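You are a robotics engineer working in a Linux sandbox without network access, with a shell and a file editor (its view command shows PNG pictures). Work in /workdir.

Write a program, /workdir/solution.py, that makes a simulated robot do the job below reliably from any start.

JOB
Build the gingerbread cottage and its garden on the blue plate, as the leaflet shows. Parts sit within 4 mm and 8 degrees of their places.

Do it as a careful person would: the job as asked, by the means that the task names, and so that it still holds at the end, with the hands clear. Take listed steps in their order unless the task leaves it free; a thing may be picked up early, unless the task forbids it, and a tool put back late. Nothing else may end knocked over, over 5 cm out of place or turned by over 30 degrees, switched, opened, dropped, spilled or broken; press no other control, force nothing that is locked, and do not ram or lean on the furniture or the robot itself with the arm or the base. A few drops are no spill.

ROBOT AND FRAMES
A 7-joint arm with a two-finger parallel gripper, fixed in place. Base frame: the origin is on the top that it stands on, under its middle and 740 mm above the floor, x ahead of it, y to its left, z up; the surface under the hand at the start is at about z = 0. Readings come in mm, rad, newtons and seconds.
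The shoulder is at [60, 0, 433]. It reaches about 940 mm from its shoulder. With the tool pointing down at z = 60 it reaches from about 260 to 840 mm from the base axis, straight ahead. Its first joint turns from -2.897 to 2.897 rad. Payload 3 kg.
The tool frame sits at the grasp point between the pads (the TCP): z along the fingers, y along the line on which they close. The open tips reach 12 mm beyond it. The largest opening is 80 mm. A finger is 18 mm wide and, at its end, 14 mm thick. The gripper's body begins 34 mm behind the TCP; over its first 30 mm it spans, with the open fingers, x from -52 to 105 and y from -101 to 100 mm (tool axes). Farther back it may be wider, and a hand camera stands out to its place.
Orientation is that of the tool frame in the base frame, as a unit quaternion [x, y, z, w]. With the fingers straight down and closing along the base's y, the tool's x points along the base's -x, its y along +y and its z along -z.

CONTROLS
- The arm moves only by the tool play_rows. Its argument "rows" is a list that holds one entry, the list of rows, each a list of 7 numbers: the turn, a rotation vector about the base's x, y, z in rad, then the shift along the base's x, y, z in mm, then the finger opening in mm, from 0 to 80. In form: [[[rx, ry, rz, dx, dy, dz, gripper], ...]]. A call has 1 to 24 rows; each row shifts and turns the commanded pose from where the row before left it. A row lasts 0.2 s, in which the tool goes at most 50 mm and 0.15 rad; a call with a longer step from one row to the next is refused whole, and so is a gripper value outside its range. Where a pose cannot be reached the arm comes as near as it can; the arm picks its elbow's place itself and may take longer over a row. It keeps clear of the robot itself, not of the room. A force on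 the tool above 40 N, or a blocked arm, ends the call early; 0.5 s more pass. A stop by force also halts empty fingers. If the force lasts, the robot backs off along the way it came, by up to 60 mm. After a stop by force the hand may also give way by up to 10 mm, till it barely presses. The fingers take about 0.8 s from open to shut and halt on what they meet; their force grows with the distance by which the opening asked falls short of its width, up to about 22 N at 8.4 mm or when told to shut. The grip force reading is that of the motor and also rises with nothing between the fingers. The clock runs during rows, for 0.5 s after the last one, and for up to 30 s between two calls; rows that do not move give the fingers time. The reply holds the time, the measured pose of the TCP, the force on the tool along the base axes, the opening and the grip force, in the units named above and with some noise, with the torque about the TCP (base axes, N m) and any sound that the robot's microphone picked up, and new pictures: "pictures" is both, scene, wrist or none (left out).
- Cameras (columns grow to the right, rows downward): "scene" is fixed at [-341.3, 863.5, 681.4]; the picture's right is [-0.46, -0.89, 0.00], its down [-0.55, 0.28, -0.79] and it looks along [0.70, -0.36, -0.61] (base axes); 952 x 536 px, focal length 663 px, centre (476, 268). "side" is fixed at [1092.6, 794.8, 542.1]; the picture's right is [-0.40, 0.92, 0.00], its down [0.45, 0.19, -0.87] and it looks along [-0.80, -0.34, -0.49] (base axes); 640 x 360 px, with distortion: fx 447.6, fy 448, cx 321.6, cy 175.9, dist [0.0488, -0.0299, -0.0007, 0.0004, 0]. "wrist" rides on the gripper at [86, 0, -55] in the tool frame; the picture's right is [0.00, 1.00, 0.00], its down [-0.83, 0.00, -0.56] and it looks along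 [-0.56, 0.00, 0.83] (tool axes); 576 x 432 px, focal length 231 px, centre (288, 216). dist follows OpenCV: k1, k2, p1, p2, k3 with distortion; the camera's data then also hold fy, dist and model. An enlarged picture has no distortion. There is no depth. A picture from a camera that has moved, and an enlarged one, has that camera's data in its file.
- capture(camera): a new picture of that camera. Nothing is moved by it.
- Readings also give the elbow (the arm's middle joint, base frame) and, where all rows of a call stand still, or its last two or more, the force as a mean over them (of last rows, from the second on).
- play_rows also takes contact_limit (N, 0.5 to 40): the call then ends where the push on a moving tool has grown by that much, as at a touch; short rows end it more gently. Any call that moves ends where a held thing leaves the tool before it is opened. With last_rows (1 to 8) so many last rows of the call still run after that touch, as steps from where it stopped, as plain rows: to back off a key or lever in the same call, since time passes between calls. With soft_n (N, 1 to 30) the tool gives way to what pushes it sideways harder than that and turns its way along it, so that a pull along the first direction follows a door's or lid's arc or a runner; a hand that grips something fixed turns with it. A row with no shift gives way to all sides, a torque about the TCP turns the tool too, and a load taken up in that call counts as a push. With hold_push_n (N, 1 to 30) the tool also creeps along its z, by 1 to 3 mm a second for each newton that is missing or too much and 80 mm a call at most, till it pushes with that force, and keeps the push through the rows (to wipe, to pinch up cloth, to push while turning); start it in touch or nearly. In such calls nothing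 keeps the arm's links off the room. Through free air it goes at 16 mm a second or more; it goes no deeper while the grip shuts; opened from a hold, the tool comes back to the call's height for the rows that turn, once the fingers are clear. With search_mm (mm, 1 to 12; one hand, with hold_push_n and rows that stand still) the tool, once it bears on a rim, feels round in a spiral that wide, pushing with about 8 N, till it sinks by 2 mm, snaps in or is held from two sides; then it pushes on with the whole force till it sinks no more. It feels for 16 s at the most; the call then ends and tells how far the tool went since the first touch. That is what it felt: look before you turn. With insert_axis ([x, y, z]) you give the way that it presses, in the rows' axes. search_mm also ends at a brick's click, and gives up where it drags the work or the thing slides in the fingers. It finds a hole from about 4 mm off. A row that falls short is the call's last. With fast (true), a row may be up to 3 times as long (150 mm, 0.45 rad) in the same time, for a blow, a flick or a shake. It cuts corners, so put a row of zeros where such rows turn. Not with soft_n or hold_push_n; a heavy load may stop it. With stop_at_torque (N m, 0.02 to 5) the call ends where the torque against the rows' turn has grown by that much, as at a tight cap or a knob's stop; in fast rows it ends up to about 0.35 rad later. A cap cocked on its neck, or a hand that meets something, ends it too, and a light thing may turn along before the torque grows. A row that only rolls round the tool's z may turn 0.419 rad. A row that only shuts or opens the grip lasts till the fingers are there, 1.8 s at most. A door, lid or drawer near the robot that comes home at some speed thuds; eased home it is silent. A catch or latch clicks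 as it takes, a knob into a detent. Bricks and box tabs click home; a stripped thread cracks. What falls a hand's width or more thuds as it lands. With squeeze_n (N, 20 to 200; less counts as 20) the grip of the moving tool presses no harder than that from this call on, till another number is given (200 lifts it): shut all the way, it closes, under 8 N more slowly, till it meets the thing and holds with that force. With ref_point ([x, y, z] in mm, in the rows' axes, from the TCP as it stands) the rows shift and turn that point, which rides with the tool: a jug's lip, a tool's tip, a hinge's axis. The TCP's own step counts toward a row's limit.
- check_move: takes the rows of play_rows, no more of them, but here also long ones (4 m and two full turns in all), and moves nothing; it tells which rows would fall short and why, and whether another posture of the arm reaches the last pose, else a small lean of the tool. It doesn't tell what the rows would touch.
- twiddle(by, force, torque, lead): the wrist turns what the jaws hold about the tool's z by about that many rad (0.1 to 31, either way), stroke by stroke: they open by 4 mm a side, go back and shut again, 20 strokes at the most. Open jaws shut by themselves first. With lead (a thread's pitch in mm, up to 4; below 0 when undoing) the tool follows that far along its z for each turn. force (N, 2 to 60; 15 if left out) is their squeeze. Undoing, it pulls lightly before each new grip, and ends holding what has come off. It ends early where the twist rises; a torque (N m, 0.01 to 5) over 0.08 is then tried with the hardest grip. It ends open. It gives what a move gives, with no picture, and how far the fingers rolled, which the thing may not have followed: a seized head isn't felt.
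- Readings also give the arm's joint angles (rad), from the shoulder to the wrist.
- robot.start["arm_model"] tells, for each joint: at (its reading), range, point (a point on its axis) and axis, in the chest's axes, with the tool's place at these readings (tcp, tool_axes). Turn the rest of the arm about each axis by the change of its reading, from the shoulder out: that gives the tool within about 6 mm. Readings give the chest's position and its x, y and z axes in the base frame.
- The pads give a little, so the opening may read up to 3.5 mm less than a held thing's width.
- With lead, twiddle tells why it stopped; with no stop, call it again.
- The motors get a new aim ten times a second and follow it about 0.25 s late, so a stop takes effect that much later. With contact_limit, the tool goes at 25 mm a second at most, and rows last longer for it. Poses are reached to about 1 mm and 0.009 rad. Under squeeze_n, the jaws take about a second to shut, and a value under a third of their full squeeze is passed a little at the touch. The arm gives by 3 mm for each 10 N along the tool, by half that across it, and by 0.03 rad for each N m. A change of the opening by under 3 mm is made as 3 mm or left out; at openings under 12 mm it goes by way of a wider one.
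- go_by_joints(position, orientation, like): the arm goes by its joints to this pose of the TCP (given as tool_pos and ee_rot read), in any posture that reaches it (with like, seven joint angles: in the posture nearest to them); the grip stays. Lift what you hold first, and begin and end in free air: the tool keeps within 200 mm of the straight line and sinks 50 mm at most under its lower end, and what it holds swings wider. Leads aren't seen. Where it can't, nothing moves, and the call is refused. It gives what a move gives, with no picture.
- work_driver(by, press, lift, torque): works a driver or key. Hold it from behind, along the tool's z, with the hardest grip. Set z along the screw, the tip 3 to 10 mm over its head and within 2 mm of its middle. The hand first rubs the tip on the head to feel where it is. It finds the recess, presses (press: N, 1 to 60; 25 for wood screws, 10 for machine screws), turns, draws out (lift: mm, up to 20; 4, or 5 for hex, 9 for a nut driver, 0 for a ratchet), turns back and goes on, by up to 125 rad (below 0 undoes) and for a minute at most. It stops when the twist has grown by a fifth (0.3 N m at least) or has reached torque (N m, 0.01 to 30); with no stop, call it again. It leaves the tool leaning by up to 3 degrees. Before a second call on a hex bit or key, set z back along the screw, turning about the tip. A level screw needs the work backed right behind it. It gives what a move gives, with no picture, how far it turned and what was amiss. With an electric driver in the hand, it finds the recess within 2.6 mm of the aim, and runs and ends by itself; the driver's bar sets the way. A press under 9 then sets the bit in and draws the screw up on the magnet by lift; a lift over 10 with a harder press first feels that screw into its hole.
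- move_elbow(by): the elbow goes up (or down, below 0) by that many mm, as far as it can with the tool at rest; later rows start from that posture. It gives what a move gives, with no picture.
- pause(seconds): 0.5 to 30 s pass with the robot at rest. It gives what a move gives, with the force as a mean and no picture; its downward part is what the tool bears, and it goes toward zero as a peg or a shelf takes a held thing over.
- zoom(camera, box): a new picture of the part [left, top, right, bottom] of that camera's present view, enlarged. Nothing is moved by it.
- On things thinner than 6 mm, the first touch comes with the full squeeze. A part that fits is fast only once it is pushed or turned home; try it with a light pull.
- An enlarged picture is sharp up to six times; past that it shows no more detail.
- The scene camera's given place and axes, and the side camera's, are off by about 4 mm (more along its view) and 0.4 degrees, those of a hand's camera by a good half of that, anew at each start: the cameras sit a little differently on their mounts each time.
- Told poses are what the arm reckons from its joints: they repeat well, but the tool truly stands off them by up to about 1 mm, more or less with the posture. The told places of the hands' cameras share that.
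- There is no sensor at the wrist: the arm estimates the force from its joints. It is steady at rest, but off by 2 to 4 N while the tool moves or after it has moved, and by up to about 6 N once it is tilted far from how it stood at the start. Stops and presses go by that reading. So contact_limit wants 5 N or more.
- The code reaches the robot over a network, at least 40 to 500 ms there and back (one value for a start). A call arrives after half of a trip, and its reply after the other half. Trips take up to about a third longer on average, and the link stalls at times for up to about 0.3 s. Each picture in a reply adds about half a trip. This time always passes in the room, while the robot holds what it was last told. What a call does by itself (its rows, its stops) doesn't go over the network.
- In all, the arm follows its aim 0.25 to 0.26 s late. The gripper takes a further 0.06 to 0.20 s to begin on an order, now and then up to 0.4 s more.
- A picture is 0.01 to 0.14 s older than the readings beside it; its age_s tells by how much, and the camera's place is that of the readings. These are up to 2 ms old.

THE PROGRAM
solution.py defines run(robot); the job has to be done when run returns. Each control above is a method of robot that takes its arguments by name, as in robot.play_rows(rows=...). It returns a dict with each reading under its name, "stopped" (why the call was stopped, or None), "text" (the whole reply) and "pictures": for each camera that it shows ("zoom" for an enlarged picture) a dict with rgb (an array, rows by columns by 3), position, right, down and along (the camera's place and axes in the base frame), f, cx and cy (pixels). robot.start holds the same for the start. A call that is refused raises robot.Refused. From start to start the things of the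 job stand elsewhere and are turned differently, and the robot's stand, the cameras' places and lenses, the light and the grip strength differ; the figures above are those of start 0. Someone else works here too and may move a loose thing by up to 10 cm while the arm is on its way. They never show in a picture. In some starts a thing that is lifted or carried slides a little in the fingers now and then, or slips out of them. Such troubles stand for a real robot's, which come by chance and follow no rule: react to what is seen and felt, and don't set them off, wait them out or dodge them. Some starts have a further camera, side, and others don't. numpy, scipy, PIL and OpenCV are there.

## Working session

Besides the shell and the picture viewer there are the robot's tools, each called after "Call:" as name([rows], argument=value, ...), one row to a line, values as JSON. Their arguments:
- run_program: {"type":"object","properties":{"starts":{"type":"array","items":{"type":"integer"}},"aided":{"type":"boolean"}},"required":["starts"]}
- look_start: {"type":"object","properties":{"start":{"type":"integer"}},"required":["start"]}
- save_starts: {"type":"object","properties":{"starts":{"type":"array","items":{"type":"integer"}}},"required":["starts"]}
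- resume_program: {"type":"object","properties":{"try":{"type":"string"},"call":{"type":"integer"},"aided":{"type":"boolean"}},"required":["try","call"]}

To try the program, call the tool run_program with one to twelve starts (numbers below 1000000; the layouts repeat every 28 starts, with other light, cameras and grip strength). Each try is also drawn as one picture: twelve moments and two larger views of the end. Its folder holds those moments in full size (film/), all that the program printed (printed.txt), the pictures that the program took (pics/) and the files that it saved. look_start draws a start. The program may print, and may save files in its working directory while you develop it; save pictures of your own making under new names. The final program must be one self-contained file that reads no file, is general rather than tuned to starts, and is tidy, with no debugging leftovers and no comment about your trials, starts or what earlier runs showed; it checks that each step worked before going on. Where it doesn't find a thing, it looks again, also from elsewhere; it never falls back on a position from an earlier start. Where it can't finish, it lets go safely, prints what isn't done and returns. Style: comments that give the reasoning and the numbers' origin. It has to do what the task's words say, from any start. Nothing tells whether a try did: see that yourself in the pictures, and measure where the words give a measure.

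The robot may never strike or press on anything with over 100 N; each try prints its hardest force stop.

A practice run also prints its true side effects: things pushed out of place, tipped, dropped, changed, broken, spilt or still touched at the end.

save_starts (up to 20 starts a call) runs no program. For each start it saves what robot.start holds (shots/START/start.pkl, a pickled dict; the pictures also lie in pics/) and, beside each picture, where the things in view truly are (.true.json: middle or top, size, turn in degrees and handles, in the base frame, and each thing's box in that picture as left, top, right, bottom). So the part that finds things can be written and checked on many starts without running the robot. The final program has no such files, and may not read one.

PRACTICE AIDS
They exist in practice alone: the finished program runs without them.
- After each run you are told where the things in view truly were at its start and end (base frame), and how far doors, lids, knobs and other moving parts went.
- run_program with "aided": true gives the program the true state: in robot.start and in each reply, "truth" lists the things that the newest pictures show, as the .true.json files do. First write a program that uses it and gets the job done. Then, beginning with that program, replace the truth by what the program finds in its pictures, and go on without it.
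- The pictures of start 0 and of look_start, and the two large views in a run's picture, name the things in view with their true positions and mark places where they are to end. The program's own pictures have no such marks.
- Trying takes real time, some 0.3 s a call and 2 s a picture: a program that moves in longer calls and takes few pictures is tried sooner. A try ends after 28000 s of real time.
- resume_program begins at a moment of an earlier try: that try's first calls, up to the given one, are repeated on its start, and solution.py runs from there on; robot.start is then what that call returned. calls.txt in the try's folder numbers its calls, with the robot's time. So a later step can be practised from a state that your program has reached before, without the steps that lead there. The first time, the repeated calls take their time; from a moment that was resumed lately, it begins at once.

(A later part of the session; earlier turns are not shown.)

```bash
cd /workdir; cat src/p1*.py src/p2*.py
```

```text
"""Build the gingerbread cottage and its garden on the blue plate.

The kit's parts are known as solid models. They are found by colour, measured by fitting the
models' edges to pictures, and carried in the leaflet's order. Each part is measured again
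before the grasp, in the fingers, and in its place. Units are mm, degrees, N and s.
"""
import collections
import functools
import itertools
from typing import NamedTuple

import cv2
import numpy as np
from numpy.linalg import inv, norm
from scipy.ndimage import maximum_filter1d
from scipy.spatial import ConvexHull, KDTree
from scipy.spatial.transform import Rotation


# ---------------------------------------------------------------------------------------------
# Poses are 4 x 4 matrices.

def frame(rotation=np.eye(3), place=(0, 0, 0)):
    """One pose, or an array of them for an array of rotations."""
    pose = np.tile(np.eye(4), (*rotation.shape[:-2], 1, 1))
    pose[..., :3, :3], pose[..., :3, 3] = rotation, place
    return pose


def shift(x, y, z):
    return frame(place=(x, y, z))


def turn(axis, degrees):
    return frame(Rotation.from_euler(axis, degrees, degrees=True).as_matrix())


def apply(pose, points):
    return np.asarray(points, float) @ pose[:3, :3].T + pose[:3, 3]


def twist(pose):
    """A pose as six numbers: the shift, then the rotation vector in degrees."""
    return np.r_[pose[:3, 3], Rotation.from_matrix(pose[:3, :3]).as_rotvec(degrees=True)]


def untwist(six):
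    return frame(Rotation.from_rotvec(six[..., 3:], degrees=True).as_matrix(), six[..., :3])


def at_height(pose, z):
    return shift(0, 0, z - pose[2, 3]) @ pose


def heading(vector):
    return np.degrees(np.arctan2(vector[1], vector[0]))


def wrap(degrees):
    return (degrees + 180) % 360 - 180


def unit(vectors):
    return vectors / np.maximum(norm(vectors, axis=-1, keepdims=True), 1e-9)


# ---------------------------------------------------------------------------------------------
# Shapes are unions of convex solids, each given by its colour and its corner points.

def box(x, y, z):
    return np.array(list(itertools.product(x, y, z)), float)


def slab(outline, y=(-4, 4)):
    """A prism over an outline in x and z. All the biscuits are 8 thick."""
    return np.array([(x, side, z) for x, z in outline for side in y], float)


def lathe(profile, x=0, y=0, sides=20):
    """A round solid about an upright axis, from (radius, height) pairs."""
    angles = np.arange(sides) * 2 * np.pi / sides
    return np.array([(x + r * np.cos(a), y + r * np.sin(a), z)
                     for r, z in profile for a in angles])


def both_sides(outline):
    return [outline, [(-x, z) for x, z in outline]]


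class Shape:
    """Holds a model's bounding planes, points along its edges and points on its skin."""

    def __init__(self, solids, spacing=2.0, bevel=0.0):
        self.colours = [colour for colour, _ in solids]
        self.solids = [points for _, points in solids]
        self.corners = np.vstack(self.solids)
        self.middle = (self.corners.min(0) + self.corners.max(0)) / 2
        self.radius = norm(self.corners - self.middle, axis=1).max()
        hulls = [ConvexHull(points) for points in self.solids]
        faces = [np.unique(hull.equations.round(4), axis=0) for hull in hulls]
        self.planes = np.vstack(faces)
        self.starts = np.cumsum([0] + [len(f) for f in faces[:-1]])
        edges = self._outside(np.vstack([self._edges(k, hull, spacing)
                                         for k, hull in enumerate(hulls)]))
        self.edge, self.tangent = edges[:, 1:4], edges[:, 4:7]
        self.face_a, self.face_b = edges[:, 7:10], edges[:, 10:13]
        self.edge_colour = np.array(self.colours)[edges[:, 0].astype(int)]
        self.bevel = (bevel * ((self.face_a * self.face_b).sum(1) < 0.3)
                      * (self.edge_colour != "window"))
        self.line = np.unique(edges[:, 0] + 1j * edges[:, 13], return_inverse=True)[1]
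        self.direction = (np.abs(self.tangent) > 0.5) @ (1, 2, 4)  # alike for like directions
        skin = self._outside(np.vstack([self._skin(k, hull, spacing)
                                        for k, hull in enumerate(hulls)]))
        self.skin, self.normal = skin[:, 1:4], skin[:, 4:7]
        self.skin_colour = np.array(self.colours)[skin[:, 0].astype(int)]

    @staticmethod
    def _edges(index, hull, spacing):
        rows = []
        normals = hull.equations[:, :3]
        for i, corner in itertools.product(range(len(normals)), range(3)):
            j = hull.neighbors[i, corner]
            if j > i and normals[i] @ normals[j] < 0.9999:
                a, b = hull.points[np.delete(hull.simplices[i], corner)]
                count = max(1, int(norm(b - a) / spacing))
                rows += [[index, *(a + (b - a) * (k + 0.5) / count), *unit(b - a),
                          *normals[i], *normals[j], len(rows)] for k in range(count)]
        return np.array(rows)

    @staticmethod
    def _skin(index, hull, spacing):
        random = np.random.default_rng(index)
        triangles = hull.points[hull.simplices]
        sides = triangles[:, 1:] - triangles[:, :1]
        area = norm(np.cross(sides[:, 0], sides[:, 1]), axis=1) / 2
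        count = int(area.sum() / (2 * spacing ** 2)) + 1
        chosen = random.choice(len(area), count, p=area / area.sum())
        points = (random.dirichlet((1, 1, 1), count)[:, :, None] * triangles[chosen]).sum(1)
        return np.c_[np.full(count, index), points, hull.equations[chosen, :3]]

    def _outside(self, rows):
        """Drops the points that lie on a seam or inside another solid of this shape."""
        depth = self.distances(rows[:, 1:4])
        depth[np.arange(len(rows)), rows[:, 0].astype(int)] = 1
        return rows[depth.min(1) > 0.05]

    def distances(self, points):
        """From each point to each solid: negative inside, and never too large outside."""
        heights = points @ self.planes[:, :3].T + self.planes[:, 3]
        return np.maximum.reduceat(heights, self.starts, axis=1)

    def lines(self, eye):
        """How surely each edge point shows a line to this eye: 1 on a rim, 0.4 on a crease."""
        to_eye = unit(eye - self.edge)
        a, b = (self.face_a * to_eye).sum(1), (self.face_b * to_eye).sum(1)
        # Faces that meet at under 45 degrees show no line, and faces seen edge-on a double one.
        crease = ((self.face_a * self.face_b).sum(1) < 0.7) & (np.minimum(a, b) > 0.15)
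        return np.where(a * b < 0, 1.0, 0.4 * crease)

    def bevelled(self, eye):
        """The edge points, moved to where the bevels make the edges appear to this eye."""
        a, b = (((face * (eye - self.edge)).sum(1) ** 2)[:, None]
                for face in (self.face_a, self.face_b))
        return self.edge - self.bevel[:, None] * (a * self.face_a + b * self.face_b) / (a + b + 1e-9)

    def hides(self, points, eye, margin=-0.1):
        """Which points are behind this shape, grown by margin, as seen from eye."""
        hidden = np.zeros(len(points), bool)
        rays = unit(eye - points)
        near = norm(np.cross(self.middle - points, rays), axis=1) < self.radius + margin + 1
        if near.any():
            planes = self.planes.astype(np.float32)
            heights = points[near].astype(np.float32) @ planes[:, :3].T + (planes[:, 3] - margin)
            slopes = rays[near].astype(np.float32) @ planes[:, :3].T + 1e-9
            crossing = -heights / slopes
            enter = np.maximum.reduceat(np.where(slopes < 0, crossing, 0), self.starts, axis=1)
            leave = np.minimum.reduceat(np.where(slopes > 0, crossing, 1e9), self.starts, axis=1)
            before_eye = enter < norm(eye - points[near], axis=1)[:, None]
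            hidden[near] = ((leave > enter + 0.2) & (leave > 0.8) & before_eye).any(1)
        return hidden


# ---------------------------------------------------------------------------------------------
# The kit, as measured in enlarged pictures. A part's origin is the middle of its foot. The
# plate's origin is the middle of its top, with x to the right and y to the back in the leaflet.

PLATE_HALF, PLATE_THICKNESS, RACK_THICKNESS = (133.8, 112.1), 8, 5
GABLE_Y = (59, -27)                   # back and front slot
WALL_X, HOUSE_Y = 44, 16
DOOR_AT, CHIMNEY_AT, PEG_AT = (0, -41), (30, 92), (98, -40)
TREES_AT = ((100, 50), (-100, 40))
POSTS_AT = ((-75, -93), (-30, -93), (30, -93), (75, -93))
EAVE = (60.5, 65)                     # x and z of the corner between a gable's slope and its stop
ROOF_LEAN = 50                        # of a laid roof panel, from upright
NOTCH_Z, RIDGE_HEIGHT, RIDGE_PEG_PITCH, STEM_HEIGHT = 96, 20, 36, 22
TALLEST = 134                         # the gumdrops on the ridge


def rails(x, y, across, half_gap, half_length):
    """Two rails, 12 high, with a lead-in on the sides that face each other."""
    profile = [(half_gap + out, z) for out, z in [(0, 0), (4.8, 0), (4.8, 12), (2, 12), (0, 9)]]
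    axes = [0, 1, 2] if across == "x" else [1, 0, 2]
    return [slab(outline, (-half_length, half_length))[:, axes] + (x, y, 0)
            for outline in both_sides(profile)]


def plate_solids():
    icing = [lathe([(11.2, 0), (11.2, 12)], *at) for at in POSTS_AT]
    for y in GABLE_Y:
        icing += rails(0, y, "y", 4.8, 31.8) + rails(0, y, "x", 52.8, 9.5)
    for x in (-WALL_X, WALL_X):
        icing += rails(x, HOUSE_Y, "x", 4.8, 28)
    for at, half_x, half_y in [(DOOR_AT, 15.8, 4.8), (CHIMNEY_AT, 10.8, 10.8),
                               (TREES_AT[0], 11.8, 4.8), (TREES_AT[1], 11.8, 4.8)]:
        icing += rails(*at, "y", half_y, half_x) + rails(*at, "x", half_x, half_y + 4.8)
    return ([("blue", box(*np.outer(PLATE_HALF, (-1, 1)), (-PLATE_THICKNESS, 0))),
             ("wood", lathe([(3, 0), (3, 30.5), (2, 32)], *PEG_AT, 12))]
            + [("orange", lathe([(8.1, 0), (8.1, 0.3)], 0, y)) for y in (-63, -82, -101)]
            + [("white", solid) for solid in icing])


def rack_solids():
    return ([("wood", box((-62, 62), (-90, 90), (0, RACK_THICKNESS)))]
            + [("wood", rail + (0, 0, RACK_THICKNESS))
               for y in (-75, -25, 25, 75) for rail in rails(0, y, "y", 4.8, 50)])


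def window(x, z, half_width, half_height):
    return "window", box((x - half_width, x + half_width), (-4.7, 4.7),
                         (z - half_height, z + half_height))


def gable_solids():
    outlines = [[(-52, 0), (52, 0), (52, 47), (-52, 47)],
                [(-52, 47), (52, 47), (52, 72.2), (23.7, 96), (-23.7, 96), (-52, 72.2)]]
    for outline in ([(7, 96), (23.7, 96), (9.4, 108), (8.4, 108), (7, 105)],
                    [(52, 47), (66.2, 60.9), EAVE, (52, 72.2)],
                    [EAVE, (66.2, 60.9), (72, 66.6), (66.1, 71.6)]):
        outlines += both_sides(outline)
    return ([("ginger", slab(outline)) for outline in outlines]
            + [window(0, 71.5, 9.6, 9.1), window(-29, 33.4, 7.6, 7.1), window(29, 33.4, 7.6, 7.1)])


def tree_solids():
    tiers = [(11, 0, 11, 18), (24, 18, 10, 41), (18, 41, 6.5, 61), (12, 61, 0.6, 80)]
    return [("green", slab([(-a, low), (a, low), (b, high), (-b, high)]))
            for a, low, b, high in tiers]


def door_solids():
    arch = [(15 * np.cos(a), 36 + 15 * np.sin(a)) for a in np.linspace(0, np.pi, 11)]
    return [("red", slab([(-15, 0), (15, 0)] + arch))]


def ridge_solids():
    return ([("pink", box((-49, 49), (-6, 6), (0, RIDGE_HEIGHT)))]
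            + [("white", box((49 * s, 58 * s), (-9, 9), (0, RIDGE_HEIGHT))) for s in (-1, 1)]
            + [("wood", lathe([(2.4, RIDGE_HEIGHT), (2.4, 28), (1.5, 29)], k * RIDGE_PEG_PITCH, 0, 8))
               for k in (-1, 0, 1)])


def post_solids():
    """The red bands stand a little proud, so that their borders count as edges."""
    bands = [0, 3.5, 7.4, 12.9, 16.8, 22.4, 26.3, 31.8, 35.7, 40]
    return [(("white", "red")[k % 2], lathe([(5.7 + k % 2 / 10, z) for z in (low, high)], sides=16))
            for k, (low, high) in enumerate(zip(bands, bands[1:]))]


PLATE, RACK = Shape(plate_solids(), 3.0), Shape(rack_solids(), 3.0)
SHAPES = {
    "plate": PLATE,
    "rack": RACK,
    "gable": Shape(gable_solids(), bevel=0.8),
    "wall": Shape([("ginger", box((-38.3, 38.3), (-4, 4), (0, 66.2))),
                   window(-17, 37.5, 9.8, 9), window(17, 37.5, 9.8, 9)], bevel=1.0),
    "roof panel": Shape([("brown", box((-60.2, 60.2), (-4, 4), (0, 58)))], bevel=0.8),
    "ridge": Shape(ridge_solids(), 1.5, bevel=0.6),
    "gumdrop": Shape([("orange", lathe([(9, 0), (9, 9), (8, 15), (4, 18)]))], 1.0),
    "chimney": Shape([("fudge", box((-10, 10), (-10, 10), (0, 119))),
                      ("white", box((-11.8, 11.8), (-11.8, 11.8), (119, 126)))], bevel=1.2),
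    "door": Shape(door_solids(), 1.5, bevel=0.7),
    "tree": Shape(tree_solids(), 1.5, bevel=0.5),
    "post": Shape(post_solids(), 1.0),
    "stem": Shape([("cream", lathe([(10, 0), (10, STEM_HEIGHT)]))], 1.0),
    "cap": Shape([("red", lathe([(18, 0), (18, 10), (14.5, 17), (6.5, 21)], sides=24))], 1.5),
}

# The hand in the tool frame, measured in side views. A finger is given with its pad's face
# at y = 0. The pads have a V-groove along z and one along x, which cross 3 beyond the TCP.
PAD_OUTLINE = [(-9, -6), (9, -6), (9, 8), (5, 12), (-5, 12), (-9, 8)]
FINGER = Shape([("black", slab(PAD_OUTLINE, (0, 9.5))), ("white", slab(PAD_OUTLINE, (9.5, 14.3))),
                ("white", np.vstack([box((-9, 9), (8, 15.5), [-6]), box((-9, 9), (17, 26), [-22])])),
                ("white", box((-10.5, 10.5), (12, 26), (-37, -22)))], 1.0)
HAND = Shape([("white", box((-20, 20), (-102, 102), (-115, -35))),            # body
              ("black", box((-53, -30), (-17, 17), (-82, -37))),              # box behind it
              ("black", slab([(79, -66), (97, -43), (108, -62), (91, -86)], (-14, 14))),  # camera
              ("black", slab([(28, -85), (28, -101), (86, -80), (80, -66)], (-6, 6))),    # its arm
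              ("white", lathe([(48, -260), (48, -100)], sides=12))], 5.0)     # wrist
# The upper arm or the forearm, from its first joint, with room for its bends.
LIMB = Shape([("white", lathe([(50, -70), (95, -30), (95, 390), (50, 440)], sides=8))], 30.0)
WRIST = Shape([("white", lathe([(50, -105), (115, -55), (115, 55), (50, 105)], sides=8))], 30.0)
# The room that is left to the leaflet on its easel behind the mat, in the plate's frame.
LEAFLET = Shape([("white", apply(shift(-190, 220, -16) @ turn("z", 101),
                                 slab([(-5, 0), (180, 0), (180, 290), (120, 290)], (-215, 215))))],
                8.0)
# The slab that the robot is bolted to and the pole on it, in the base frame.
STAND = Shape([("black", box((-205, 150), (-135, 215), (70, 100))),
               ("black", lathe([(25, 100), (25, 400)], -160, 165, 8))], 8.0)


# ---------------------------------------------------------------------------------------------
# Measuring: uncertain poses are adjusted till the models' edges lie on the pictures' edges.

class Pose:
    """An uncertain pose: a guess and its spread along and about its own axes (0 = fixed)."""

    def __init__(self, guess, spread=(0,) * 6):
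        self.value, self.guess = guess.copy(), guess.copy()
        self.spread = np.array(spread, float)

    def loosen(self, *spread):
        """Takes the present value as the guess for the next measurement."""
        self.guess, self.spread = self.value.copy(), np.array(spread, float)
        return self


def product(chain):
    pose = np.eye(4)
    for link in chain:
        pose = pose @ link.value
    return pose


class Body:
    """A shape at the end of a chain of poses that begins at the robot's base."""

    def __init__(self, shape, *chain):
        self.shape, self.chain = shape, list(chain)

    @property
    def pose(self):
        return product(self.chain)

    def hides(self, points, eye, margin=-0.1):
        back = inv(self.pose)
        return self.shape.hides(apply(back, points), apply(back, eye), margin)


class Part(Body):
    def __init__(self, kind, *chain):
        super().__init__(SHAPES[kind], *chain)
        self.kind = kind


class View:
    """A picture, its camera's chain of poses, and the hand as it stood at that moment."""

    def __init__(self, picture, camera, tool, opening, limbs=()):
        self.rgb = cv2.GaussianBlur(picture["rgb"].astype(np.float32), (0, 0), 0.8)
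        self.f, self.centre = picture["f"], np.array([picture["cx"], picture["cy"]])
        self.size = np.array(self.rgb.shape[1::-1])
        self.slack = Pose(np.eye(4))  # lets this one picture shift against the others
        self.camera, self.tool = [*camera, self.slack], tool
        self.fingers = [Body(FINGER, tool, Pose(turn("z", a) @ shift(0, opening / 2, 0)))
                        for a in (0, 180)]
        self.hand = self.fingers + [Body(HAND, tool), *limbs] * (tool not in camera)

    @property
    def eye(self):
        return product(self.camera)[:3, 3]

    def project(self, points):
        local = apply(inv(product(self.camera)), points)
        depth = np.maximum(local[..., 2], 1)
        return local[..., :2] / depth[..., None] * self.f + self.centre, depth

    def shows(self, points, blockers):
        """Which points are in the picture and behind neither the hand nor a blocker."""
        pixels, depth = self.project(points)
        shown = (depth > 20) & (pixels > 4).all(1) & (pixels < self.size - 4).all(1)
        for body, margin in [(b, -0.1) for b in blockers] + [(b, 0.0) for b in self.hand]:
            shown[shown] = ~body.hides(points[shown], self.eye, margin)
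        return shown

    def sample(self, pixels, image=None):
        """The image at an array of pixel places with two leading axes."""
        pixels = (pixels - 0.5).astype(np.float32)
        return cv2.remap(self.rgb if image is None else image, pixels[..., 0], pixels[..., 1],
                         cv2.INTER_LINEAR, borderMode=cv2.BORDER_REPLICATE)


class Outline:
    """The edges of one body that one view shows, with the picture's contrast across them."""

    STEP = 0.5  # px between the contrast's samples

    def __init__(self, view, body, blockers):
        shape, pose = body.shape, body.pose
        eye = apply(inv(pose), view.eye)
        trust = shape.lines(eye)
        chosen = np.flatnonzero(trust)
        chosen = chosen[view.shows(apply(pose, shape.edge[chosen]), {body, *blockers})]
        self.view, self.body, self.chosen, self.trust = view, body, chosen, trust[chosen]
        self.local = shape.bevelled(eye)[chosen]

    def look(self, reach):
        """Samples the contrast up to reach mm to either side of where the edges now fall."""
        view, pose = self.view, self.body.pose
        self.points = apply(pose, self.local)
        pixels, depth = view.project(self.points)
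        ahead = self.points + 0.1 * self.body.shape.tangent[self.chosen] @ pose[:3, :3].T
        along = unit(view.project(ahead)[0] - pixels)
        across = along[:, ::-1] * (-1, 1)
        self.scale = view.f / np.median(depth)
        self.reach = max(reach * self.scale, 2.0)
        count = int(self.reach / self.STEP) + 2
        offsets = np.arange(-count - 2, count + 3) * self.STEP
        line = pixels[:, None] + offsets[:, None] * across[:, None]
        strip = sum(view.sample(line + k * along[:, None]) for k in (-2, 0, 2)) / 3
        # Dividing by the brightness's root lets edges in the shade count like lit ones.
        self.contrast = (norm(strip[:, 4:] - strip[:, :-4], axis=2)
                         / np.sqrt(strip[:, 2:-2].max(2) / 128 + 0.15))
        self.offsets = offsets[2:-2]
        sideways = (across * (pixels - view.centre)).sum(1) / view.f
        self.gradient = (np.c_[across, -sideways] * (view.f / depth)[:, None]
                         @ product(view.camera)[:3, :3].T)

    def slopes(self, link):
        """How many px each edge point moves across its edge for each of the link's six axes."""
        total = np.zeros((len(self.points), 6))
        for chain, sign in ((self.body.chain, 1), (self.view.camera, -1)):
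            if link in chain:
                pose = product(chain[:chain.index(link) + 1])
                gradient = self.gradient @ pose[:3, :3]
                lever = np.cross(apply(inv(pose), self.points), gradient) * np.pi / 180
                total += sign * np.c_[gradient, lever]
        return total

    def swell(self):
        """How many px each edge point moves across its edge if the body grows by 1 mm."""
        shape = self.body.shape
        outward = unit(shape.face_a + shape.face_b)[self.chosen] @ self.body.pose[:3, :3].T
        return (self.gradient * outward).sum(1)

    def peaks(self):
        """The offset in px of the likeliest edge near each point, and its contrast."""
        left, middle, right = self.contrast[:, :-2], self.contrast[:, 1:-1], self.contrast[:, 2:]
        offsets = self.offsets[1:-1]
        merit = (np.minimum(middle, 50) * (middle >= left) * (middle > right)
                 * np.exp(-(offsets / self.reach) ** 2))
        best = (np.arange(len(merit)), merit.argmax(1))
        bend = np.minimum(left[best] - 2 * middle[best] + right[best], -1e-6)
        fine = np.clip((left[best] - right[best]) / (2 * bend), -1, 1) * self.STEP
        return offsets[best[1]] + fine, middle[best] * (merit[best] > 0)


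def outlines(sights, blockers):
    found = [Outline(view, body, blockers) for view, body in sights]
    return [outline for outline in found if len(outline.chosen) >= 5]


def hunt(sights, link, reach, blockers=()):
    """Moves one link to where most edges match, out of many trials within twice its spread."""
    lines = outlines(sights, blockers)
    if not lines:
        return
    random = np.random.default_rng(0)
    for line in lines:
        line.look(reach)
    slopes = [line.slopes(link) for line in lines]
    seeds = np.zeros((1, 6))
    for size in (2.0, 0.5, 0.15):
        trials = np.vstack([seeds, seeds[random.integers(len(seeds), size=2500)]
                            + random.uniform(-size, size, (2500, 6)) * link.spread])
        score = np.zeros(len(trials))
        for line, slope in zip(lines, slopes):
            some = slice(None, None, len(slope) // 250 + 1)
            merit = (line.contrast / (line.contrast + 20))[some].astype(np.float32)
            blur = max(1.0, size * reach * line.scale / line.STEP / 30)
            merit = cv2.GaussianBlur(merit, (2 * int(3 * blur) + 1, 1), blur)
            merit = (merit - merit.mean(1, keepdims=True)) * line.trust[some, None]
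            column = np.rint((trials @ slope[some].T - line.offsets[0]) / line.STEP).astype(int)
            column = np.clip(column, 0, len(line.offsets) - 1)
            score += merit[np.arange(len(merit)), column].sum(1) * some.step
        seeds = trials[np.argsort(-score)[:12]]
    link.value = link.value @ untwist(seeds[0])


def adjust(sights, links, reaches=(2.5, 2, 1.5, 1.2, 1, 1), blockers=()):
    """Least squares over the links, with edges sought within each reach (mm) in turn.

    Sights are (view, body) pairs. Returns the share of the edges that were found in place,
    and leaves each link's remaining uncertainty in its attribute doubt.
    """
    spread = np.concatenate([link.spread for link in links])
    free = spread > 0
    lines, stiffness = [], np.diag(spread[free] ** -2)
    for number, reach in enumerate(reaches):
        if number % 3 == 0:
            lines = outlines(sights, blockers)
        drift = np.concatenate([twist(inv(link.guess) @ link.value) for link in links])
        stiffness = np.diag(spread[free] ** -2)
        pull = -stiffness @ drift[free]
        for line in lines:
            line.look(reach)
            offset, contrast = line.peaks()
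            # A point is good to 0.2 mm and 0.7 px, and all the points of an edge share an error
            # of 0.3 mm. So a long edge does not outweigh a short one.
            weight = (line.trust * np.clip((contrast - 6) / 20, 0, 1)
                      / (1 + (offset / (0.4 * line.reach)) ** 2) ** 2
                      / (0.5 + (0.2 * line.scale) ** 2))
            edge = line.body.shape.line[line.chosen]
            weight /= 1 + np.bincount(edge, weight)[edge] * (0.3 * line.scale) ** 2
            slopes = np.hstack([line.slopes(link) for link in links])[:, free]
            # Shading makes a thing look 0.3 mm stouter or leaner all round. That is solved for
            # and left out, or it would be taken for a change of distance.
            swell = line.swell()
            shared = slopes.T @ (weight * swell)
            share = shared / (weight @ swell ** 2 + 0.3 ** -2)
            stiffness += slopes.T @ (slopes * weight[:, None]) - np.outer(share, shared)
            pull += slopes.T @ (weight * offset) - share * (weight @ (swell * offset))
        step = np.zeros(len(spread))
        step[free] = np.linalg.solve(stiffness, pull)
        for link, six in zip(links, step.reshape(-1, 6)):
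            link.value = link.value @ untwist(six)
    doubt = np.zeros(len(spread))
    doubt[free] = np.sqrt(np.diag(inv(stiffness)))
    for link, six in zip(links, doubt.reshape(-1, 6)):
        link.doubt = six
    return support(lines)


def tally(lines):
    """For all the edge points: a weight, and from 0 to 1 how closely a clear edge lies there.

    Long edges match however far a part has slid along them, so the short ones count more.
    """
    weights, hits = [np.zeros(0)], [np.zeros(0)]
    for line in lines:
        line.look(1.5)
        offset, contrast = line.peaks()
        direction, trust = line.body.shape.direction[line.chosen], np.sqrt(line.trust)
        weights.append(trust / np.sqrt(np.bincount(direction, trust)[direction] + 2))
        hits.append(np.exp(-offset ** 2 / (1 + (0.45 * line.scale) ** 2)) * np.clip(contrast / 8 - 0.5, 0, 1))
    return np.concatenate(weights), np.concatenate(hits)


def support(lines):
    """The share of the edges that are found in place, or nan if too few of them show."""
    weights, hits = tally(lines)
    return weights @ (hits > 0.2) / weights.sum() if weights.sum() > 4 else np.nan
```

```bash
cd /workdir; cat src/p3*.py
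```

```text
# ---------------------------------------------------------------------------------------------
# The arm and its cameras.

DOWN = frame(np.diag([-1.0, 1.0, -1.0]))  # fingers down, closing along the base's y
# The wrist camera in the tool frame as built; how it sits today is calibrated at the start.
MOUNT = frame(turn("y", -34.19)[:3, :3] @ turn("z", 90)[:3, :3], (85.7, 0, -55.4))
# From the arm's model: the wrist joint lies 207 behind the TCP and 88 beside the tool's axis,
# and can be 200 to 719 from the shoulder. The last joint turns 164 degrees off its middle.
WRIST_BACK, WRIST_ASIDE, FULL_FOLD, FULL_STRETCH, FULL_ROLL = 207, 88, 200, 719, 164
UPPER_ARM, FOREARM = 327, 393


def yaw_and_lean(pose):
    """Splits the tool's orientation into a yaw and, in the yawed axes, a lean off the vertical."""
    axis = np.cross((0, 0, -1), pose[:3, 2])
    lean = unit(axis) * np.degrees(np.arccos(np.clip(-pose[2, 2], -1, 1)))
    yaw = heading(Rotation.from_rotvec(-lean, degrees=True).apply(pose[:3, 1])) - 90
    return yaw, apply(turn("z", -yaw), lean)


def sweep(start, end, parts, laps=0):
    """Poses at these parts of a straight line. An upright load stays upright on the way."""
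    (yaw_a, lean_a), (yaw_b, lean_b) = yaw_and_lean(start), yaw_and_lean(end)
    spin = wrap(yaw_b - yaw_a) + 360 * laps
    return [shift(*(start[:3, 3] + (end[:3, 3] - start[:3, 3]) * part))
            @ turn("z", yaw_a + spin * part)
            @ untwist(np.r_[0, 0, 0, lean_a + (lean_b - lean_a) * part]) @ DOWN for part in parts]


def row(start, end, opening):
    spin = Rotation.from_matrix(end[:3, :3] @ start[:3, :3].T).as_rotvec()
    return [float(v) for v in (*spin, *(end[:3, 3] - start[:3, 3]), opening)]


def camera_pose(picture):
    axes = np.array([picture["right"], picture["down"], picture["along"]]).T
    return frame(Rotation.from_matrix(axes).as_matrix(), picture["position"])


def viewpoint(target, yaw, height, slant=0.3, lean=0):
    """The tool pose that has the camera this high over target, set back by slant times that."""
    pose = turn("z", yaw) @ DOWN @ turn("y", lean)
    camera = target + height * (np.array([0, 0, 1]) + slant * apply(turn("z", yaw), (-1, 0, 0)))
    pose[:3, 3] = camera - pose[:3, :3] @ MOUNT[:3, 3]
    return pose


def pointing(start, end):
    """A pose at start with its z toward end."""
    return frame(Rotation.align_vectors([end - start], [(0, 0, 1)])[0].as_matrix(), start)


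class Arm:
    def __init__(self, robot):
        self.robot, self.heard_crash = robot, False
        self.note(robot.start)
        self.opening = 80.0
        self.aim = None  # the commanded pose, while the arm stands well short of it
        self.lenses = robot.start["pictures"]
        self.shoulder = np.add(robot.start["chest position"], robot.start["arm_model"]["point"][1])
        # Spreads are the task's figures for how far the cameras sit off their told places.
        self.mount = Pose(MOUNT, (2, 2, 3, 0.3, 0.3, 0.3))
        self.scene = Pose(camera_pose(self.lenses["scene"]), (4, 4, 8, 0.4, 0.4, 0.4))
        # The wrist camera's told place has a constant offset in the base frame.
        told = camera_pose(self.lenses["wrist"]) @ inv(MOUNT)
        self.told_offset = told[:3, 3] - self.pose[:3, 3]

    def note(self, reply):
        self.pose = frame(Rotation.from_quat(reply["ee_rot"]).as_matrix(), reply["tool_pos"])
        self.width, self.force = reply["width"], reply["grasp_force"]
        self.elbow, self.angles = np.array(reply["elbow"]), np.array(reply["joint angles"])
        self.stopped = reply["stopped"]
        self.heard_crash |= "crash" in reply["text"]

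    def bearing(self, point):
        return heading(point - self.shoulder)

    def posture(self, pose):
        """The wrist's distance from the shoulder and the last joint's angle off its middle."""
        x, z = pose[:3, 0], pose[:3, 2]
        line = pose[:3, 3] - WRIST_BACK * z - self.shoulder
        aside = line - (line @ z) * z
        roll = np.degrees(np.arctan2(np.cross(aside, x) @ z, -aside @ x))
        return np.hypot(line @ z, norm(aside) - WRIST_ASIDE), wrap(roll - 45)

    def wrist(self, pose, elbow):
        """The wrist joint's place: beside the tool's axis, on the elbow's side."""
        flange, z = apply(pose, (0, 0, -WRIST_BACK)), pose[:3, 2]
        return flange + WRIST_ASIDE * unit(np.cross(np.cross(z, elbow - flange), z))

    def high_elbow(self, pose):
        """The elbow's place when it is up."""
        line = self.wrist(pose, self.shoulder) - self.shoulder
        along = (line @ line + UPPER_ARM ** 2 - FOREARM ** 2) / (2 * norm(line))
        up = unit(np.cross(np.cross(line, (0, 0, 1)), line))
        return self.shoulder + along * unit(line) + np.sqrt(max(UPPER_ARM ** 2 - along ** 2, 0)) * up

    def limbs(self):
        """The arm as it stands, which may be in the scene camera's way."""
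        wrist, flange = self.wrist(self.pose, self.elbow), apply(self.pose, (0, 0, -WRIST_BACK))
        return [Body(LIMB, Pose(pointing(self.shoulder, self.elbow))),
                Body(LIMB, Pose(pointing(self.elbow, wrist))),
                Body(WRIST, Pose(pointing((wrist + flange) / 2, flange)))]

    def raise_elbow(self):
        """The elbow can drift low, where the forearm nears the table and the joints' ends."""
        sag = self.high_elbow(self.pose)[2] - self.elbow[2]
        if sag > 50:
            self.note(self.robot.move_elbow(by=float(sag - 20)))

    def untwine(self, pose):
        """Goes by the joints to an upright pose, with the arm's two twisting joints at zero."""
        like = np.array(self.robot.start["joint angles"])
        like[[0, 2, 4, 6]] = np.radians(self.bearing(pose[:3, 3])), 0, 0, -np.pi / 4
        self.note(self.robot.go_by_joints(
            position=pose[:3, 3].tolist(), like=like.tolist(),
            orientation=Rotation.from_matrix(pose[:3, :3]).as_quat().tolist()))
        self.aim = None

    def path(self, start, end, speed, pace=0.13):
        """Poses up to speed mm and pace rad apart, turning the way that the last joint allows."""
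        fine = np.linspace(0, 1, 17)
        rolls = np.array([self.posture(pose)[1] for pose in sweep(start, end, fine)])
        laps = 0
        if norm(twist(inv(start) @ end)[3:]) > 45:
            laps = round((rolls[-1] - rolls[0] - wrap(np.diff(rolls)).sum()) / 360)
        poses = sweep(start, end, fine, laps)
        angle = 16 * max(norm(row(a, b, 0)[:3]) for a, b in zip(poses, poses[1:]))
        count = int(max(norm(end[:3, 3] - start[:3, 3]) / speed, angle / pace)) + 1
        steps = np.arange(1.0, count + 1)
        if count > 1 and 10 < speed <= 50:  # ease in and out
            steps = np.r_[1 / 3, steps[:-1], count - 1 / 3, count]
        return sweep(start, end, steps / count, laps)

    def rows(self, waypoints, speed, pace=0.13):
        poses = [self.pose if self.aim is None else self.aim]
        for end in waypoints:
            poses += self.path(poses[-1], end, speed, pace)
        return [row(a, b, self.opening) for a, b in zip(poses, poses[1:])]

    def play(self, rows, **options):
        """Returns why the rows were stopped, or None."""
        self.note(self.robot.play_rows(rows=[rows], **options))
        return self.stopped

    def reaches(self, *waypoints):
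        """Asks the robot whether it could go through the waypoints."""
        rows = self.rows(waypoints, 400, 1.0)[:24]
        try:
            return "would fall short" not in self.robot.check_move(rows=[rows])["text"]
        except self.robot.Refused:  # the way is too long or turns too much
            return False

    def away(self, pose):
        """The way to a pose, with mm and degrees counted alike."""
        return norm(twist(inv(pose) @ self.pose))

    def move(self, *waypoints, speed=45, **options):
        """Goes through the poses at up to speed mm a row. Returns why it stopped, or None."""
        rows, self.aim = self.rows(waypoints, speed), None
        for first in range(0, len(rows), 24):
            if self.play(rows[first:first + 24], **options):
                return self.stopped
        if self.away(waypoints[-1]) > 3:  # it may only be late
            self.play([[0.0] * 6 + [self.opening]] * 5)
        if self.away(waypoints[-1]) > 3 and not self.stopped:
            self.aim = waypoints[-1]
        return self.stopped

    def grip(self, opening, squeeze=200):
        self.opening = float(min(opening, 80))
        self.play([[0.0] * 6 + [self.opening]] * 2, squeeze_n=squeeze)

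    def pinch(self, width, least):
        """Closes with a force from about least to 5 N, under the 7 N that dent soft food.

        The force is about 3 N for each mm that the jaws aim inside the part. It jumps to 20 N
        if they aim 1.5 mm inside it, or are asked for 1 mm. They move by whole mm, and by 3 at
        least. So they first stop beside the part, and a slight further order makes them take
        that least step. Under 10 mm their aim moves twice as far, so that they land on places
        2 mm apart, which shift with each landing there. They land beside a biscuit till one of
        these places lies about 1 mm inside it.
        """
        for attempt in range(48):
            self.grip(width + 6)
            if width > 10:
                aim = width - 0.3 * (attempt // 16)
                self.grip(aim + 2.2 + 0.25 * (attempt % 3))
                if self.width > aim + 1.6:
                    self.grip(max(self.width - 2.1, aim - 0.4))
            else:
                self.grip(width - 0.3 if 0.6 < (width - 2 * self.width) % 2 < 1.5 else 9)
            if self.force > max(1.0, least * (1 - attempt / 48)):
                return

    def look(self, camera, points=None, margin=8):
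        """A view that is enlarged on the points as far as they allow, or the whole picture."""
        lens, tool = self.lenses[camera], Pose(self.pose)
        chain = [tool, self.mount] if camera == "wrist" else [self.scene]
        size = np.array(lens["rgb"].shape[1::-1])
        low, high = np.zeros(2), size
        if points is not None:
            pixels, depth = View(lens, chain, tool, self.width).project(points)
            pad = margin * lens["f"] / np.median(depth)
            low, high = np.clip([pixels.min(0) - pad, pixels.max(0) + pad], 0, size)
        half = size / 2 * np.clip(((high - low) / size).max(), 1 / 6, 1)
        middle = np.clip((low + high) / 2, half, size - half)
        corners = [int(v) for v in np.rint(np.r_[middle - half, middle + half])]
        picture = self.robot.zoom(camera=camera, box=corners)["pictures"]["zoom"]
        if camera == "wrist":
            # The camera's data are finer and fresher than the last reading of the tool's pose.
            self.pose = shift(*-self.told_offset) @ camera_pose(picture) @ inv(MOUNT)
            tool.value = tool.guess = self.pose
        return View(picture, chain, tool, self.width, self.limbs())
```

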